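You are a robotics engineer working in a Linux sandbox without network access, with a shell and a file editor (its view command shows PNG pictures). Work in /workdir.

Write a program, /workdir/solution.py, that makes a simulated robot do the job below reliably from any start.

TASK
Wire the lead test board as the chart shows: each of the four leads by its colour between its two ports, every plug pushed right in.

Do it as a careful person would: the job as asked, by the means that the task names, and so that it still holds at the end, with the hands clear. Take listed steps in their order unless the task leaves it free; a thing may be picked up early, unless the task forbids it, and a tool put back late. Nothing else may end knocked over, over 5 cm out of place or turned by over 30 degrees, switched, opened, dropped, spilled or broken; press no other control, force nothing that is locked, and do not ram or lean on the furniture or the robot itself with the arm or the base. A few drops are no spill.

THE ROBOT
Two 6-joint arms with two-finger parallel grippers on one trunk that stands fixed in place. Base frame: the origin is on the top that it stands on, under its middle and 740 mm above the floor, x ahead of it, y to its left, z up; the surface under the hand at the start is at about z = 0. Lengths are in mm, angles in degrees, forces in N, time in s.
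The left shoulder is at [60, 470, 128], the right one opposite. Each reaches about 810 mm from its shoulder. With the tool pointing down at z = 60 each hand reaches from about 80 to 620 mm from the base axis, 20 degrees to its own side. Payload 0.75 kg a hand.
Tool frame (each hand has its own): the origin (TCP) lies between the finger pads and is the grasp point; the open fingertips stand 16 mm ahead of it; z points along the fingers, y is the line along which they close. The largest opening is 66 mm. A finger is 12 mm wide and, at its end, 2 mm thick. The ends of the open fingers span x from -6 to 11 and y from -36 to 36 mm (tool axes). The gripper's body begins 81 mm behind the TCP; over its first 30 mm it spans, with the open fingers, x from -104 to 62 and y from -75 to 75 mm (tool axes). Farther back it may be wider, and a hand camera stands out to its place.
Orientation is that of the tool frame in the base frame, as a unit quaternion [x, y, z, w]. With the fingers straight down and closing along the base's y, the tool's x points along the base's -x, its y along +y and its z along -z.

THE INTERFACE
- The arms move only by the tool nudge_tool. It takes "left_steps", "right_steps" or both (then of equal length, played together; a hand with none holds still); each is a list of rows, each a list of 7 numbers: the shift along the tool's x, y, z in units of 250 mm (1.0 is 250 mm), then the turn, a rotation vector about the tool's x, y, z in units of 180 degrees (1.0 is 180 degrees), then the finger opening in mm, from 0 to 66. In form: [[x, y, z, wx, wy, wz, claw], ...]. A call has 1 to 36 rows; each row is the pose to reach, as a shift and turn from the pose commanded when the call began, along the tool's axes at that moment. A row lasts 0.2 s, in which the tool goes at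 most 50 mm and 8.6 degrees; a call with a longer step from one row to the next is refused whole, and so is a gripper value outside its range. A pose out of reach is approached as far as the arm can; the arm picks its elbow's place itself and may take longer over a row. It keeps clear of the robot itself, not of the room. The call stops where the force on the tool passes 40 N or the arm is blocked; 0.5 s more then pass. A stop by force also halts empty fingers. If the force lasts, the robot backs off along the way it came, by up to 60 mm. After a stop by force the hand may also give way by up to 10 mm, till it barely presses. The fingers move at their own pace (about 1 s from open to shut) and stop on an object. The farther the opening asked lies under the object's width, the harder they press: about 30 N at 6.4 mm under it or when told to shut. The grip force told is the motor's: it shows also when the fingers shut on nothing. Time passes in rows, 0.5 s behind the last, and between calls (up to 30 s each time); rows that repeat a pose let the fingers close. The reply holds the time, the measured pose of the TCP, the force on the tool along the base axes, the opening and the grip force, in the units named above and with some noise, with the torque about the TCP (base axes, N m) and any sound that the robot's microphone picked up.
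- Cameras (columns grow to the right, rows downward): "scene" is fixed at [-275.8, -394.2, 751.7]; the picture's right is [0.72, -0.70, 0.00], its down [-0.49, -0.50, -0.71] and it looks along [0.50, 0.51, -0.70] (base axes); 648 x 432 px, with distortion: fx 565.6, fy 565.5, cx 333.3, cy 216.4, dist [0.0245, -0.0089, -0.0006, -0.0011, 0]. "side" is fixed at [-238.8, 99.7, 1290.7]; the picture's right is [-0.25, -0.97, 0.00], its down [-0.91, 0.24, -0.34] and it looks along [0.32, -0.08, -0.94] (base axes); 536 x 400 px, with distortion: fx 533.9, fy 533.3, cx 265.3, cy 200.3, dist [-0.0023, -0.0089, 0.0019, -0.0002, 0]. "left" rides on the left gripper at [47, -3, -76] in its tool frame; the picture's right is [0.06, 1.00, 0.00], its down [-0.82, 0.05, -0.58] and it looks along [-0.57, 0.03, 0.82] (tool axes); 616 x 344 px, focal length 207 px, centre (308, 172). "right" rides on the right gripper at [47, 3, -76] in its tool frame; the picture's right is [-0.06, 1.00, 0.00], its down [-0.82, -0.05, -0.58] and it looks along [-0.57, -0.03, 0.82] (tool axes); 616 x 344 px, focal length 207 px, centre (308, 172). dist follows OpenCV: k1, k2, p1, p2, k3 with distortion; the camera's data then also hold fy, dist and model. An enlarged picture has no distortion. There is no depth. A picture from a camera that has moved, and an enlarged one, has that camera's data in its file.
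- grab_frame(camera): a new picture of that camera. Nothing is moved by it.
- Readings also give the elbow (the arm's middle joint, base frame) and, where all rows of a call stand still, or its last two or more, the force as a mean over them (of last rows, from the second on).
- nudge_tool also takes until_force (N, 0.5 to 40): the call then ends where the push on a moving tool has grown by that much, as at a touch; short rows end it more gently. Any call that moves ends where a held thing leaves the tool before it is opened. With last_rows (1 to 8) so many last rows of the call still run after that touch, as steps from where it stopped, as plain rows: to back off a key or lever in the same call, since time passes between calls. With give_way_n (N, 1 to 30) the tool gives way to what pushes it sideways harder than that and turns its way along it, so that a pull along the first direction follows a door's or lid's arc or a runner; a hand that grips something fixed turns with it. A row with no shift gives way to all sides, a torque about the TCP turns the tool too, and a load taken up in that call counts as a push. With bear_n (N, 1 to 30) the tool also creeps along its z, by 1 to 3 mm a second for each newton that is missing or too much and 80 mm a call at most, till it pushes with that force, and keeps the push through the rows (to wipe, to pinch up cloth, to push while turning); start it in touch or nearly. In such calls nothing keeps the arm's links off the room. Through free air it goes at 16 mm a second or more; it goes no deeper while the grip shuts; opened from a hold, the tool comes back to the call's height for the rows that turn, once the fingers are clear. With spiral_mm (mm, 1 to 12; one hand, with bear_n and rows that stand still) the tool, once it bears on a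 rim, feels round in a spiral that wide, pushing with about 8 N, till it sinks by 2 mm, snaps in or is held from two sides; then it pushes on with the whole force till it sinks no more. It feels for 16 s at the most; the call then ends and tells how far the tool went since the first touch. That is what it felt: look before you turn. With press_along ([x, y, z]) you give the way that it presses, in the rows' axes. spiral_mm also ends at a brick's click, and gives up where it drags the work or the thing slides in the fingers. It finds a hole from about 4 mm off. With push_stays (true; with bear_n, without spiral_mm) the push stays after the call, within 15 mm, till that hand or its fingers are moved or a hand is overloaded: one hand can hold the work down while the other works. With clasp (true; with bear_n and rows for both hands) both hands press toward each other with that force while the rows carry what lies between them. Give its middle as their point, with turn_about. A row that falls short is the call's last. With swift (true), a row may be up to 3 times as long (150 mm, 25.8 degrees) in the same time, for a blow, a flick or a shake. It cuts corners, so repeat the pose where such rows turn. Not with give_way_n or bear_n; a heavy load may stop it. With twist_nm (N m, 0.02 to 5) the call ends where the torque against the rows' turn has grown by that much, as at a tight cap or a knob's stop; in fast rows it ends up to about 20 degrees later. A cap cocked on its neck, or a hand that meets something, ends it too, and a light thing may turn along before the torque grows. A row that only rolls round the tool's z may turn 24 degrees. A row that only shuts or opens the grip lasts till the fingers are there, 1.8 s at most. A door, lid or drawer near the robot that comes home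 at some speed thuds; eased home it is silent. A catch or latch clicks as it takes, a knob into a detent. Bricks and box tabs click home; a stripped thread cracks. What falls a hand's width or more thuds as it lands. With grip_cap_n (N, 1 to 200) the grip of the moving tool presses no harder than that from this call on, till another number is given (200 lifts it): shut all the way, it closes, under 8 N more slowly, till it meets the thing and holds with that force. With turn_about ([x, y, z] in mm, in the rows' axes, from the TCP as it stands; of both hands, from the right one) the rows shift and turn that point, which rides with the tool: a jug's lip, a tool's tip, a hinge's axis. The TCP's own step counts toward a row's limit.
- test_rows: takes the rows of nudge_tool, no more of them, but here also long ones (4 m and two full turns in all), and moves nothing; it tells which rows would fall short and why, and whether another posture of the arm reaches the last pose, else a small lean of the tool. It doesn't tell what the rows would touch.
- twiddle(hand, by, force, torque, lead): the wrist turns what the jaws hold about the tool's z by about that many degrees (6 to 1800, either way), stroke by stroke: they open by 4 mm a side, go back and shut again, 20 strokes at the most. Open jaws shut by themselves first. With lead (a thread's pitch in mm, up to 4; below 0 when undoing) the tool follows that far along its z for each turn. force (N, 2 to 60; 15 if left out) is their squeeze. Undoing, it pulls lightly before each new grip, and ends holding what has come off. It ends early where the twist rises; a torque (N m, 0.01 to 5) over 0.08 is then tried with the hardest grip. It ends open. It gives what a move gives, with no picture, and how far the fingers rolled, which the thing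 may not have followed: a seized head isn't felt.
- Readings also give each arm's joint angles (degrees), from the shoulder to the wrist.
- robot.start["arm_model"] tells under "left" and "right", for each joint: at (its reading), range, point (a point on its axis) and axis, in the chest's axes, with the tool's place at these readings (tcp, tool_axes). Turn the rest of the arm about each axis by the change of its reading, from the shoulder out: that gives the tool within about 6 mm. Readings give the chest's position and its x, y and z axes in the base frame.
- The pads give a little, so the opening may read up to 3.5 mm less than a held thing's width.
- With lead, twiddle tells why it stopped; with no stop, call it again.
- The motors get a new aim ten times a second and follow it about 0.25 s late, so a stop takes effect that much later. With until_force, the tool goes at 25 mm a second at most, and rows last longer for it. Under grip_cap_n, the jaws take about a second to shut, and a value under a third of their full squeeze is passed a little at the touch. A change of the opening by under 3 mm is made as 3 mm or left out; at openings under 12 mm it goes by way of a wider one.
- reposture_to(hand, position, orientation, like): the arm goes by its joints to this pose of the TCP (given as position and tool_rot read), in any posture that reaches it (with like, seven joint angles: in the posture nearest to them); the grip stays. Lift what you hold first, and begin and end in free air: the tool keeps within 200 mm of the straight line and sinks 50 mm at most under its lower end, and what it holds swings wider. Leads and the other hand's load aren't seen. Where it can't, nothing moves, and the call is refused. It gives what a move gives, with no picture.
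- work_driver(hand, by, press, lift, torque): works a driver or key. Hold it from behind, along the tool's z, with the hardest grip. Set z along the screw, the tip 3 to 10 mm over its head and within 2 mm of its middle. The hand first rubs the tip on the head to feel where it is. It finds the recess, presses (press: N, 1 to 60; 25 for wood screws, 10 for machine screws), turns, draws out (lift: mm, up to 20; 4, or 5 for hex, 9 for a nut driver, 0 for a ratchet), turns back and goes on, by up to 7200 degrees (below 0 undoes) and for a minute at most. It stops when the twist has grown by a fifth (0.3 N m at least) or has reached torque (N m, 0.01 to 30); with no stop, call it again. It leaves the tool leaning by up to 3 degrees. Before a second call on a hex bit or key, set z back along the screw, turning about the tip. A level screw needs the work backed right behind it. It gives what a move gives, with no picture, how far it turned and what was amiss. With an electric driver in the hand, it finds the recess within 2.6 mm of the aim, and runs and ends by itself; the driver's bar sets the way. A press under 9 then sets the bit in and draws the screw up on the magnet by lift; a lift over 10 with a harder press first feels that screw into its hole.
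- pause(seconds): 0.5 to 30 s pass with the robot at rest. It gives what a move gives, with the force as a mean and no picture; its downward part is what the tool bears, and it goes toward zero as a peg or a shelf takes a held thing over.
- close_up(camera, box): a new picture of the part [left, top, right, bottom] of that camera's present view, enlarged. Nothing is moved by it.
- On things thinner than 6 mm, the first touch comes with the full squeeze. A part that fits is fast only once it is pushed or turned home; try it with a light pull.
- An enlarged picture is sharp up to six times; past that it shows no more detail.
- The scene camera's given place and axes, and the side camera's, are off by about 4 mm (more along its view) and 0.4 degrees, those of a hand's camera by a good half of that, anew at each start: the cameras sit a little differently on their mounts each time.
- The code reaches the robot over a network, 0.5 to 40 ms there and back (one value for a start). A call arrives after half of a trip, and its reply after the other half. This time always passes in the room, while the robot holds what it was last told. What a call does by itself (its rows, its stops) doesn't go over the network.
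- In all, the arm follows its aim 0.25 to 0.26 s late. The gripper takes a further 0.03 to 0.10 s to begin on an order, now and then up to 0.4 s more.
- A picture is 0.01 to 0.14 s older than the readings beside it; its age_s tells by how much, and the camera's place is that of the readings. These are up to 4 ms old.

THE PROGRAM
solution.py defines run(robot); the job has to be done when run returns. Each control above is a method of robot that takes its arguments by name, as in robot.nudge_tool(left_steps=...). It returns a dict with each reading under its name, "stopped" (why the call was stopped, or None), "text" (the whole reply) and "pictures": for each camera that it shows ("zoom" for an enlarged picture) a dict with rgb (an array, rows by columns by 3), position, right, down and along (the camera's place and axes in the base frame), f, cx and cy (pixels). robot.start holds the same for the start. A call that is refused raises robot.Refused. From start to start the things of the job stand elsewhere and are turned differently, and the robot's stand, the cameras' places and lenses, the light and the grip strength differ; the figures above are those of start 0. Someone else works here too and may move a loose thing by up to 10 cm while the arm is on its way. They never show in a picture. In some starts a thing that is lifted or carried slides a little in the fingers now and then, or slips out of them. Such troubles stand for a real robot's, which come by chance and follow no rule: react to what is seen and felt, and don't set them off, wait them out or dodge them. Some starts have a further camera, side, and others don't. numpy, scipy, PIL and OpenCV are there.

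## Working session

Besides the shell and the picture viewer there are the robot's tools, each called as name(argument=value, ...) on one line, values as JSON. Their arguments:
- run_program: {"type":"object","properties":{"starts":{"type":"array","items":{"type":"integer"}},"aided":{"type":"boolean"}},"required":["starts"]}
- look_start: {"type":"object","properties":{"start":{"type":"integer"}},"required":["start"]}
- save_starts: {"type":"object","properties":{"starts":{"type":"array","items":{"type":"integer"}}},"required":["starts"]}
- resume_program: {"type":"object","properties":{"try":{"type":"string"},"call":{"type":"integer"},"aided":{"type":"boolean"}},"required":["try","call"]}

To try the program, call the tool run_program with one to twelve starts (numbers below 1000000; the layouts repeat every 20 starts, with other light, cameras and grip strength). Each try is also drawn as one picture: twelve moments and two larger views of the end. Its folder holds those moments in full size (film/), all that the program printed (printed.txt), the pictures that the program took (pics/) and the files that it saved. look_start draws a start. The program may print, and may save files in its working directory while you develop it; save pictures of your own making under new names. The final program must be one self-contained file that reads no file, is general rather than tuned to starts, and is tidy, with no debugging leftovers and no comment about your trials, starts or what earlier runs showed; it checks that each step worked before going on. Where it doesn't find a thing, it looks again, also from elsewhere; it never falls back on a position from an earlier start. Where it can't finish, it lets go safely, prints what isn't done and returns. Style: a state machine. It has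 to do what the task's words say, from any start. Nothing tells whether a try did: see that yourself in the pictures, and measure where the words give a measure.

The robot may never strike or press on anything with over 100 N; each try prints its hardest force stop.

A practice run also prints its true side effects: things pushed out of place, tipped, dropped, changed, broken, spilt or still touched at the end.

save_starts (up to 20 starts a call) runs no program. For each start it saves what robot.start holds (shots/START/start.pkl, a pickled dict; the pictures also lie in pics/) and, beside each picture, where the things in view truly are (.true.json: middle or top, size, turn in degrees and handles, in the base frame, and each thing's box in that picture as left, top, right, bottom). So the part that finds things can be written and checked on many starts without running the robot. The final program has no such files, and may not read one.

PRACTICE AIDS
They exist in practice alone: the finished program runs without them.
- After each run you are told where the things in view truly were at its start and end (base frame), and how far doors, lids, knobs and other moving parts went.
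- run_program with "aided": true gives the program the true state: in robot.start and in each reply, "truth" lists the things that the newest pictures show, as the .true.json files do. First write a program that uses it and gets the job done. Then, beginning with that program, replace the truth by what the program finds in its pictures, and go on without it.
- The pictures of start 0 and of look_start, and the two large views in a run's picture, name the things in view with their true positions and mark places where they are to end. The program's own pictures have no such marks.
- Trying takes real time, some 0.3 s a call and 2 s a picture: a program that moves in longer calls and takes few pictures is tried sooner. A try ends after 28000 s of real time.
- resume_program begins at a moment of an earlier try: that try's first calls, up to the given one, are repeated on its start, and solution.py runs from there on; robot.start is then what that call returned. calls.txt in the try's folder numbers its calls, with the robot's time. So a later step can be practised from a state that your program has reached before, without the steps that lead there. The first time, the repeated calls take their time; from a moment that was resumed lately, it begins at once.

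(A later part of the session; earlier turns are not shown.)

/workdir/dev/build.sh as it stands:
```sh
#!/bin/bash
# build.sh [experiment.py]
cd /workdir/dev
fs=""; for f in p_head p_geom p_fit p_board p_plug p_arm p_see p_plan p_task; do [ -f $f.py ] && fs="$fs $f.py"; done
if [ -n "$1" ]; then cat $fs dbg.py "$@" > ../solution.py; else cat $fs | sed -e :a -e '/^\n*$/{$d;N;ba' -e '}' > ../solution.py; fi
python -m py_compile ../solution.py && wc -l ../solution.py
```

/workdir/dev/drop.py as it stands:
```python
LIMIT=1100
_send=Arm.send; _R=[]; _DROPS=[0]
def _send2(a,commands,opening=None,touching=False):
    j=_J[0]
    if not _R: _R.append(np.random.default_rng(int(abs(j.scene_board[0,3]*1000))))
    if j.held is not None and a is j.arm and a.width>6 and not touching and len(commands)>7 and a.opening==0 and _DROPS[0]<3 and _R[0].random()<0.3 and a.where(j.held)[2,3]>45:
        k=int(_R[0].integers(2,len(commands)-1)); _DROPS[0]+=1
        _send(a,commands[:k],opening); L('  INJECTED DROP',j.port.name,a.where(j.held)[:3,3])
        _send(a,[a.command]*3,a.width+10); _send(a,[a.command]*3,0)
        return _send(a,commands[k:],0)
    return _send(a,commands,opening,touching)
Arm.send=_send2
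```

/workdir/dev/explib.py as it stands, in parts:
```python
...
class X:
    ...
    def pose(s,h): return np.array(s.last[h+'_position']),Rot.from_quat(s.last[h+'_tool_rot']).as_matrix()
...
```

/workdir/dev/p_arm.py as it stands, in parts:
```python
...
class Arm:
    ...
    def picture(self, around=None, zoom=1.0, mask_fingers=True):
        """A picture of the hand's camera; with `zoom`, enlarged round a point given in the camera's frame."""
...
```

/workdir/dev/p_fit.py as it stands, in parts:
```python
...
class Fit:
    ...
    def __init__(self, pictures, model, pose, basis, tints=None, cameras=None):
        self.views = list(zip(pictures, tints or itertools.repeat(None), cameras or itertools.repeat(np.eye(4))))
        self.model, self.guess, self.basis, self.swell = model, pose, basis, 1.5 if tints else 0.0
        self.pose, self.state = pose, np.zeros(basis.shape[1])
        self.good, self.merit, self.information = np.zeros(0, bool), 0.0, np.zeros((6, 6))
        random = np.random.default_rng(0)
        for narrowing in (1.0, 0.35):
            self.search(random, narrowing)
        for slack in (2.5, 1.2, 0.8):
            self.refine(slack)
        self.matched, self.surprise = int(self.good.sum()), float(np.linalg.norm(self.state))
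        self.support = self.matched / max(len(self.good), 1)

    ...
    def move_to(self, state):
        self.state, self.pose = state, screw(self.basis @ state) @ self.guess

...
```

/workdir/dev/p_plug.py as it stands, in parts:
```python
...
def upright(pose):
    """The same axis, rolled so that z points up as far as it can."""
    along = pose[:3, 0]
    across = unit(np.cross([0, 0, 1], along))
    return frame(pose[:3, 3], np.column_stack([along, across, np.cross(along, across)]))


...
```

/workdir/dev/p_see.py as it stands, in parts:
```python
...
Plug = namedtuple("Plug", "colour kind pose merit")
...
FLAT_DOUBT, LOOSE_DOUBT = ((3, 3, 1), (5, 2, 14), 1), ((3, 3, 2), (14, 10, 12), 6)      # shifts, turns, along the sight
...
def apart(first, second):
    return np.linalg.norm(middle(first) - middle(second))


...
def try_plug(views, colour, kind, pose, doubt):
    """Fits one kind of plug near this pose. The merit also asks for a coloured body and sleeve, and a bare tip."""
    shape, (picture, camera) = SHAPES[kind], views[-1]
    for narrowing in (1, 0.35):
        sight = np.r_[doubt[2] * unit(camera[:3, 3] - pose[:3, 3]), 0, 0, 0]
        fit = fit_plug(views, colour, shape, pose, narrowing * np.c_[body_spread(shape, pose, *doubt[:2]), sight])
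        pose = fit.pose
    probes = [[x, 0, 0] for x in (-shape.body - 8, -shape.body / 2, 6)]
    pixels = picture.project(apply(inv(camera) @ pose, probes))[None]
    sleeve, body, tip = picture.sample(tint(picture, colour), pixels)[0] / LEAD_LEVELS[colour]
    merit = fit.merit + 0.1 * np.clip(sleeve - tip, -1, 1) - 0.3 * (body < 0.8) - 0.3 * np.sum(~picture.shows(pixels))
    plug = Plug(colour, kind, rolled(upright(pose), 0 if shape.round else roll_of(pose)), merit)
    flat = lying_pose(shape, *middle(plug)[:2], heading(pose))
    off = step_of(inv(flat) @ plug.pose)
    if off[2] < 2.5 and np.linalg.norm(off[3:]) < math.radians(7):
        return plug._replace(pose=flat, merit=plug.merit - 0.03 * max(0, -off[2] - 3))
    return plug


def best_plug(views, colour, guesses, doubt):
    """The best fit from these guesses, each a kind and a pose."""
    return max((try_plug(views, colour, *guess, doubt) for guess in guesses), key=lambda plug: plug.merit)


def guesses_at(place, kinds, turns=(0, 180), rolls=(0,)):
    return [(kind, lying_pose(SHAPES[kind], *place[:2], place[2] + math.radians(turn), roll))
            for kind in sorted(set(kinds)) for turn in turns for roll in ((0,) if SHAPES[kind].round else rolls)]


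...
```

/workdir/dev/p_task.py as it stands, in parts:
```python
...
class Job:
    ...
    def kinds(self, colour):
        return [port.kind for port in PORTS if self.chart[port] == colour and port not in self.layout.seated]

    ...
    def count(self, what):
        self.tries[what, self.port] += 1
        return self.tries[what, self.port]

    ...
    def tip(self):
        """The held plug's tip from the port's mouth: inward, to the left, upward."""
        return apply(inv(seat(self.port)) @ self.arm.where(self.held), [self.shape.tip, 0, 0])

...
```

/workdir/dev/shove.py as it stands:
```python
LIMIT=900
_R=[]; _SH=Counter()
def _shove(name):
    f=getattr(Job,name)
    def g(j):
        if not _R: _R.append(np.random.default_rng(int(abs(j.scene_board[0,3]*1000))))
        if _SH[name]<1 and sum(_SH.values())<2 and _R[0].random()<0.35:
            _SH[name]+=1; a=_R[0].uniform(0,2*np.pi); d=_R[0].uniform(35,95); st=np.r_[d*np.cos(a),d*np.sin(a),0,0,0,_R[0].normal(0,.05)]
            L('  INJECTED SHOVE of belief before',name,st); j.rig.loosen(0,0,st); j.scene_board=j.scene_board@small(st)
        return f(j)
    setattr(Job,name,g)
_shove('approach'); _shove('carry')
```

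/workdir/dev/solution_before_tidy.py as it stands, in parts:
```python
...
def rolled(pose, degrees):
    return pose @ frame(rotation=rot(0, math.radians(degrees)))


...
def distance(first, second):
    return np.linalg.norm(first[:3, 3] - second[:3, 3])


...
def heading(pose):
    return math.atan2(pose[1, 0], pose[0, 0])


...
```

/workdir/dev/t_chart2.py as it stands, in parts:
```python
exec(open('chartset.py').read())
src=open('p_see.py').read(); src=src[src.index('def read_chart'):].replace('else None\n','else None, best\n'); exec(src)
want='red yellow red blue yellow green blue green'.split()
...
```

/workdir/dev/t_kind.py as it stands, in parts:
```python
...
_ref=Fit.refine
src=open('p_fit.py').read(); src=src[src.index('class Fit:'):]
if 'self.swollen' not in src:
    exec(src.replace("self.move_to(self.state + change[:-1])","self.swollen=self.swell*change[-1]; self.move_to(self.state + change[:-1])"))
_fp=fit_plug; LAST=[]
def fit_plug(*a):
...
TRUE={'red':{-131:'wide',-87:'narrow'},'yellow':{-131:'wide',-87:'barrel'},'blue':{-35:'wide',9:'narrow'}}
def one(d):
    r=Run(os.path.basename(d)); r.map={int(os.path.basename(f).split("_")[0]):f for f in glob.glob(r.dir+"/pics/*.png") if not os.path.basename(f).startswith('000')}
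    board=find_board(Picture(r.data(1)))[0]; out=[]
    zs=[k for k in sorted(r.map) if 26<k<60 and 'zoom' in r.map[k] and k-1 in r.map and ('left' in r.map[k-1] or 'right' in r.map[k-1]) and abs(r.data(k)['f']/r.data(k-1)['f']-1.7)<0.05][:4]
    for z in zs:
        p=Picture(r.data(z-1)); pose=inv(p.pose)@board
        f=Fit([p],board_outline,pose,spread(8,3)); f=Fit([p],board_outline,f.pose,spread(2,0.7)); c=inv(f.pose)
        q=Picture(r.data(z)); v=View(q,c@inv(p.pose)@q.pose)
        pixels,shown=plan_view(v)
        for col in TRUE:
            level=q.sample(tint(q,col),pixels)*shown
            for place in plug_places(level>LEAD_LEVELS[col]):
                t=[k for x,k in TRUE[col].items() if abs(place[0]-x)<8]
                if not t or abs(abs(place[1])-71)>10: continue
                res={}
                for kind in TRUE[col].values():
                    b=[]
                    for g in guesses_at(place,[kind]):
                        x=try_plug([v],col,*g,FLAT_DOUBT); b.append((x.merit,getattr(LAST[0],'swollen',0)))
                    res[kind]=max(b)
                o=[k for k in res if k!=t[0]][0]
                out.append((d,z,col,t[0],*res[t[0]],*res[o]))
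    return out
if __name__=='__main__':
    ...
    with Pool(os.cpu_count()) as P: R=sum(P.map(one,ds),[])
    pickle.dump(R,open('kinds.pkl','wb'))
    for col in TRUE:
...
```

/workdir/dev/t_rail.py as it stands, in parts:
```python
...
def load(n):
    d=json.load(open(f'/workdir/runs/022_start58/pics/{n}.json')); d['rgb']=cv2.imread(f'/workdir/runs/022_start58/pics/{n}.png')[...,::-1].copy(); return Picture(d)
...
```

View /workdir/v/c.png

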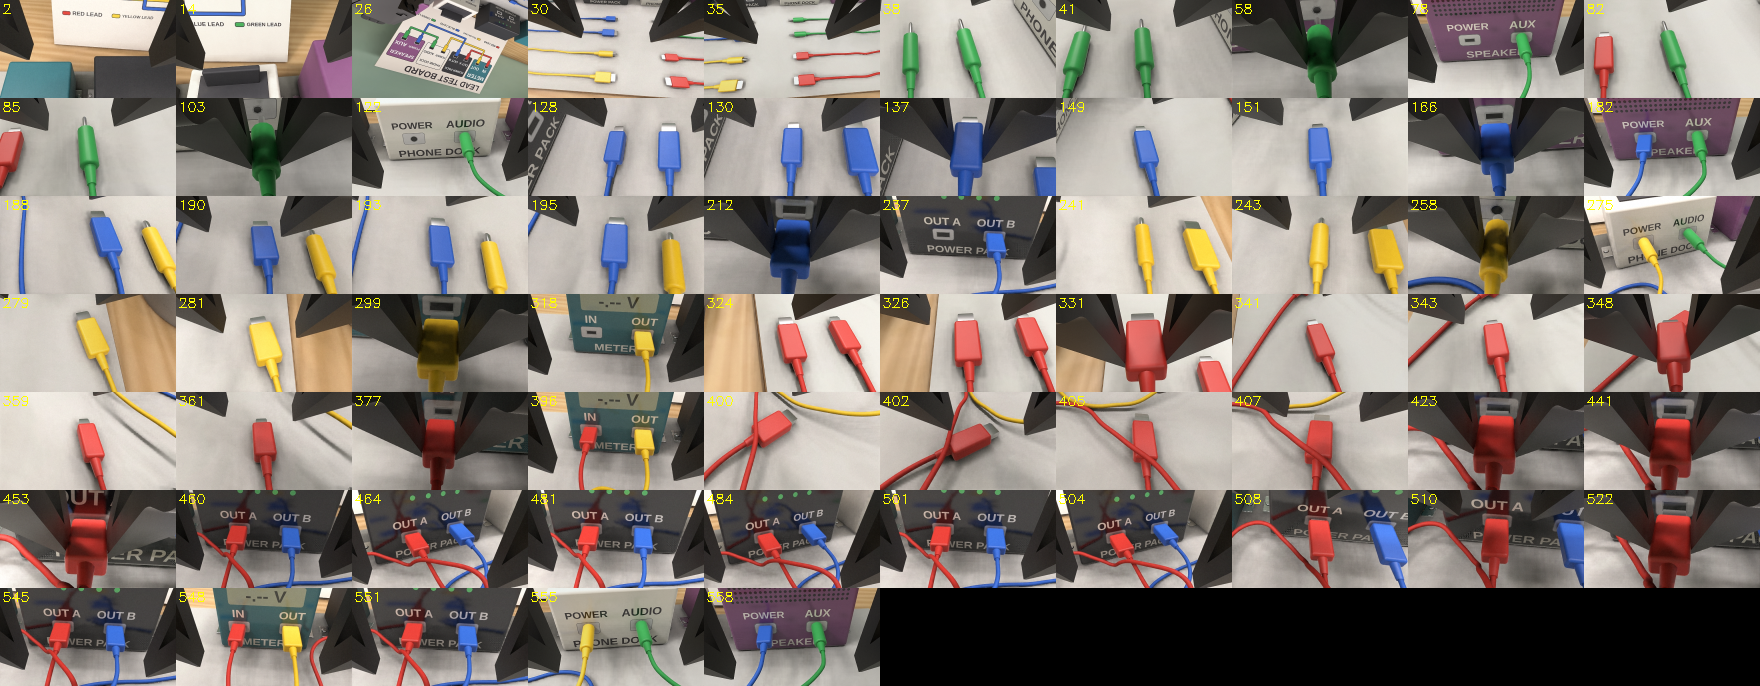

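View /workdir/v/d.png

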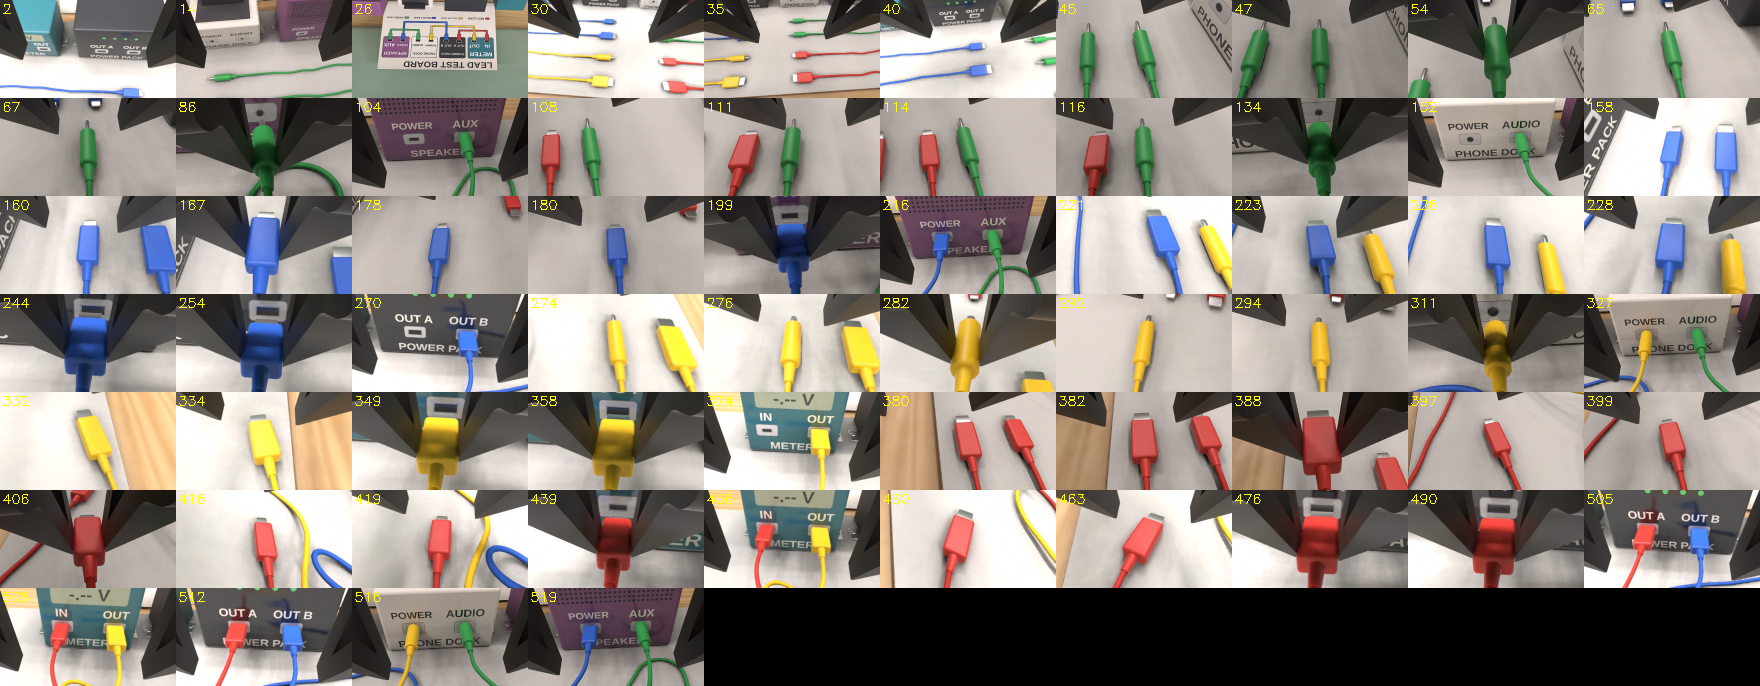

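```bash
cd /workdir/dev; python - <<'EOF'
def sub(fn, old, new):
    s=open(fn).read()
    assert s.count(old)==1,(fn,old,s.count(old))
    open(fn,'w').write(s.replace(old,new))
sub('p_fit.py',"""        self.good, self.merit, self.information = np.zeros(0, bool), 0.0, np.zeros((6, 6))
""","""        self.good, self.merit, self.information = np.zeros(0, bool), 0.0, np.zeros((6, 6))
        self.swollen = 0.0                  # pixels by which the thing looks larger than the model
""")
sub('p_fit.py',"""        self.move_to(self.state + change[:-1])
""","""        self.swollen = self.swell * change[-1]
        self.move_to(self.state + change[:-1])
""")
sub('p_see.py','''"""Fits one kind of plug near this pose. The merit also asks for a coloured body and sleeve, and a bare tip."""''',
'''"""Fits one kind of plug near this pose.

    The merit also asks for the size of that kind, a coloured body and sleeve, and a bare tip.
    """''')
sub('p_see.py',"""    plug = Plug(colour, kind, rolled(upright(pose)""","""    merit -= 0.25 * min(1.0, (fit.swollen * distance(camera, pose) / picture.focal[0]) ** 2)
    plug = Plug(colour, kind, rolled(upright(pose)""")
EOF
export OMP_NUM_THREADS=1 OPENBLAS_NUM_THREADS=1; python t_kind.py 023 029 030 031; python - <<'EOF'
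import pickle
R=pickle.load(open('/workdir/dev/kinds.pkl','rb'))
for x in R:
    if x[6]>x[4]-0.05: print(x[0][-12:],x[1:4],[round(float(v),2) for v in x[4:]])
EOF
python - <<'EOF'
import glob,json,os,numpy as np
for p in('023','029','030','031'):
    n=[]
    for d in sorted(glob.glob(f'/workdir/runs/{p}_*')):
        fs=[json.load(open(f))['f'] for f in glob.glob(d+'/pics/*_zoom.json')]
        f0=json.load(open(glob.glob(d+'/pics/*_left.json')[0]))['f']
        n.append((sum(abs(f/f0-3.5)<0.15 for f in fs),sum(abs(f/f0-1.7)<0.1 for f in fs)))
    print(p,'gauges',[a for a,b in n],np.mean([a for a,b in n]).round(1),'surveys',[b for a,b in n])
EOF
```

```text
red wide 95 wrong 0 true merit [0.7  0.79 0.87] margin [0.04 0.14 0.2 ] swell true [-0.9 -0.8 -0.5 -0.2 -0.1] other [1.5 1.6 1.6 1.7 1.7]
red narrow 95 wrong 0 true merit [0.72 0.85 0.93] margin [0.13 0.26 0.34] swell true [-1.  -0.5 -0.3 -0.1 -0.1] other [-1.8 -1.7 -1.7 -1.7 -1.6]
yellow wide 91 wrong 0 true merit [0.78 0.81 0.87] margin [0.33 0.37 0.53] swell true [-0.5 -0.4 -0.3  0.   0.2] other [-0.8 -0.4  0.3  0.6  1.5]
yellow barrel 94 wrong 0 true merit [0.9  0.93 0.97] margin [0.55 0.59 0.63] swell true [-0.2 -0.1  0.   0.1  0.2] other [-1.8 -1.5 -1.2 -0.   0.6]
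blue wide 78 wrong 16 true merit [-0.02  0.27  0.97] margin [-0.33 -0.13  0.28] swell true [-1.4 -0.7 -0.2 -0.   0.5] other [-0.8 -0.6  1.5  1.5  1.7]
blue narrow 58 wrong 0 true merit [0.68 0.88 0.97] margin [0.07 0.23 0.33] swell true [-0.7 -0.4 -0.2 -0.1 -0.1] other [-1.7 -1.6 -1.6 -1.5 -1.2]
/023_start61 (36, 'blue', 'wide') [0.3, -0.55, 0.39, -0.72]
/023_start65 (35, 'blue', 'wide') [0.43, 0.51, 0.59, 0.29]
/023_start69 (36, 'blue', 'wide') [0.55, 0.16, 0.51, -0.61]
/023_start72 (35, 'blue', 'wide') [0.24, -0.76, 0.35, -0.18]
/023_start73 (39, 'blue', 'wide') [0.32, -0.27, 0.45, -0.67]
029_start207 (35, 'blue', 'wide') [0.53, 0.22, 0.52, -0.69]
029_start235 (35, 'blue', 'wide') [0.09, -1.43, 0.34, -0.33]
029_start241 (35, 'blue', 'wide') [0.27, -0.79, 0.42, -0.65]
029_start256 (35, 'blue', 'wide') [0.21, -0.91, 0.33, -0.46]
029_start259 (35, 'blue', 'wide') [-0.02, 0.01, 0.31, -0.47]
030_start301 (35, 'blue', 'wide') [0.23, 0.37, 0.36, 0.06]
030_start302 (35, 'blue', 'wide') [0.38, -0.81, 0.39, -0.84]
030_start307 (35, 'blue', 'wide') [0.27, -0.71, 0.42, -0.72]
030_start308 (35, 'blue', 'wide') [0.65, -0.39, 0.6, 0.74]
030_start309 (36, 'blue', 'wide') [0.28, -0.87, 0.32, -0.67]
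031_start312 (31, 'red', 'wide') [0.7, -0.9, 0.66, 1.53]
031_start314 (35, 'blue', 'wide') [0.58, -0.33, 0.63, 0.59]
31_start4329 (35, 'blue', 'wide') [0.22, -0.85, 0.35, -0.1]
1_start51200 (35, 'blue', 'wide') [0.17, -1.13, 0.33, -0.4]
1_start77747 (35, 'blue', 'wide') [0.3, -0.59, 0.35, -0.52]
023 gauges [12, 12, 12, 12, 12, 15, 15, 12, 9, 12, 14, 12] 12.4 surveys [2, 2, 2, 2, 2, 2, 2, 2, 2, 2, 2, 7]
029 gauges [13, 11, 20, 12, 12, 11, 11, 11, 18, 14, 14, 12] 13.2 surveys [2, 2, 6, 2, 2, 2, 2, 2, 2, 3, 2, 3]
030 gauges [14, 11, 13, 11, 16, 14, 12, 12, 12, 15, 13, 11] 12.8 surveys [2, 2, 2, 2, 3, 2, 2, 2, 3, 38, 2, 2]
031 gauges [9, 14, 13, 13, 13, 11, 15, 12, 13, 12, 11, 12] 12.3 surveys [3, 2, 2, 2, 2, 2, 2, 2, 2, 2, 2, 2]
```

```bash
cd /workdir/dev; grep -n "try_plug" p_*.py trace.py drop.py shove.py dbg.py; python - <<'EOF'
def sub(fn, old, new):
    s=open(fn).read()
    assert s.count(old)==1,(fn,old,s.count(old))
    open(fn,'w').write(s.replace(old,new))
sub('p_see.py','''"""Fits one kind of plug near this pose.

    The merit also asks for the size of that kind, a coloured body and sleeve, and a bare tip.
    """''','''"""Fits one kind of plug near this pose; gives the plug, and by how many mm all round it looks too large.

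    The merit also asks for a coloured body and sleeve, and a bare tip.
    """''')
sub('p_see.py',"""    merit -= 0.25 * min(1.0, (fit.swollen * distance(camera, pose) / picture.focal[0]) ** 2)
""","")
sub('p_see.py',"""        return plug._replace(pose=flat, merit=plug.merit - 0.03 * max(0, -off[2] - 3))
    return plug
""","""        plug = plug._replace(pose=flat, merit=plug.merit - 0.03 * max(0, -off[2] - 3))
    return plug, fit.swollen * distance(camera, pose) / picture.focal[0]
""")
sub('p_see.py','''    """The best fit from these guesses, each a kind and a pose."""
    return max((try_plug(views, colour, *guess, doubt) for guess in guesses), key=lambda plug: plug.merit)
''','''    """The best fit from these guesses, each a kind and a pose. From afar, only their size tells some kinds apart."""
    fits = [try_plug(views, colour, *guess, doubt) for guess in guesses]
    return max(fits, key=lambda fit: fit[0].merit - 0.25 * min(1.0, fit[1] ** 2))[0]
''')
EOF
sed -n '/^def try_plug/,/^def guesses_at/p' p_see.py
python - <<'EOF'
s=open('/workdir/dev/t_kind.py').read()
a=s.index("                res={}"); b=s.index("    return out")
s=s[:a]+"""                x=best_plug([v],col,guesses_at(place,list(TRUE[col].values())),FLAT_DOUBT)
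                out.append((d[-12:],z,col,t[0],x.kind,round(float(x.merit),2),round(float(np.degrees(heading(x.pose))))))
"""+s[b:s.index("    pickle.dump")]+"""    print(len(R),'sightings'); print('wrong kind',sorted(x[5] for x in R if x[3]!=x[4])); print('wrong way',sorted(x[5] for x in R if (x[6]>0)!=(x[2]=='red'))); print('right merits',np.percentile([x[5] for x in R if x[3]==x[4]],[0,2,10,50]))
"""
open('/workdir/dev/t_kind2.py','w').write(s)
EOF
export OMP_NUM_THREADS=1 OPENBLAS_NUM_THREADS=1; python t_kind2.py 023 029 030 031
```

```text
p_see.py:88:def try_plug(views, colour, kind, pose, doubt):
p_see.py:113:    return max((try_plug(views, colour, *guess, doubt) for guess in guesses), key=lambda plug: plug.merit)
def try_plug(views, colour, kind, pose, doubt):
    """Fits one kind of plug near this pose; gives the plug, and by how many mm all round it looks too large.

    The merit also asks for a coloured body and sleeve, and a bare tip.
    """
    shape, (picture, camera) = SHAPES[kind], views[-1]
    for narrowing in (1, 0.35):
        sight = np.r_[doubt[2] * unit(camera[:3, 3] - pose[:3, 3]), 0, 0, 0]
        fit = fit_plug(views, colour, shape, pose, narrowing * np.c_[body_spread(shape, pose, *doubt[:2]), sight])
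        pose = fit.pose
    probes = [[x, 0, 0] for x in (-shape.body - 8, -shape.body / 2, 6)]
    pixels = picture.project(apply(inv(camera) @ pose, probes))[None]
    sleeve, body, tip = picture.sample(tint(picture, colour), pixels)[0] / LEAD_LEVELS[colour]
    merit = fit.merit + 0.1 * np.clip(sleeve - tip, -1, 1) - 0.3 * (body < 0.8) - 0.3 * np.sum(~picture.shows(pixels))
    plug = Plug(colour, kind, rolled(upright(pose), 0 if shape.round else roll_of(pose)), merit)
    flat = lying_pose(shape, *middle(plug)[:2], heading(pose))
    off = step_of(inv(flat) @ plug.pose)
    if off[2] < 2.5 and np.linalg.norm(off[3:]) < math.radians(7):
        plug = plug._replace(pose=flat, merit=plug.merit - 0.03 * max(0, -off[2] - 3))
    return plug, fit.swollen * distance(camera, pose) / picture.focal[0]


def best_plug(views, colour, guesses, doubt):
    """The best fit from these guesses, each a kind and a pose. From afar, only their size tells some kinds apart."""
    fits = [try_plug(views, colour, *guess, doubt) for guess in guesses]
    return max(fits, key=lambda fit: fit[0].merit - 0.25 * min(1.0, fit[1] ** 2))[0]


def guesses_at(place, kinds, turns=(0, 180), rolls=(0,)):
511 sightings
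wrong kind [0.35, 0.35, 0.36, 0.36, 0.36, 0.36, 0.36, 0.39, 0.39, 0.46, 0.48, 0.5, 0.5, 0.52, 0.6, 0.69]
wrong way [0.35, 0.35, 0.36, 0.36, 0.36, 0.36, 0.36, 0.39]
right merits [0.53 0.8  0.85 0.97]
```

```bash
cd /workdir/dev; ./build.sh; cp ../solution.py solution_clean2.py; awk 'length>120' ../solution.py; ./build.sh trace.py; cat odd.sh
```

```text
1761 ../solution.py
1890 ../solution.py
#!/bin/bash
# odd.sh RUNPREFIX : irregular lines of logs
for d in /workdir/runs/$1*; do echo "#### $(basename $d) $(tail -1 $d/log.txt | cut -c1-200)"; 
grep -v "    push\|    touch\|measured\|lower True\|held True\|heard: snap'\]\|    port .*\] \[\|-> APPROACH\|approach -> GRASP\|grasp -> CARRY\|carry -> HOLD\|hold_board -> AIM\|aim -> PUSH\|push -> RELEASE\|release -> CHECK\|check_seat -> CHOOSE\|find_board -> CAL\|calibrate -> READ\|read_chart -> SUR\|finish -> DONE\|^\[[0-9]*\] cpu\|choose -> INSPECT\|inspect -> FINISH\|set_down -> CHOOSE\|grasp -> SET_DOWN" $d/log.txt | cut -c1-${2:-170}; 
echo "snaps $(grep -c 'heard: snap' $d/log.txt)  setdowns $(grep -c 'set_down -> ' $d/log.txt) grasps $(grep -c '== grasp' $d/log.txt)"; grep "    port" $d/log.txt | tail -8 | sed 's/.*port //' | awk '{gsub(/[][]/," ");n=NF; printf "%.1f/%.0f/%.0f ",$(n-6),$(n-2),$(n-1)}'; echo; done
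```

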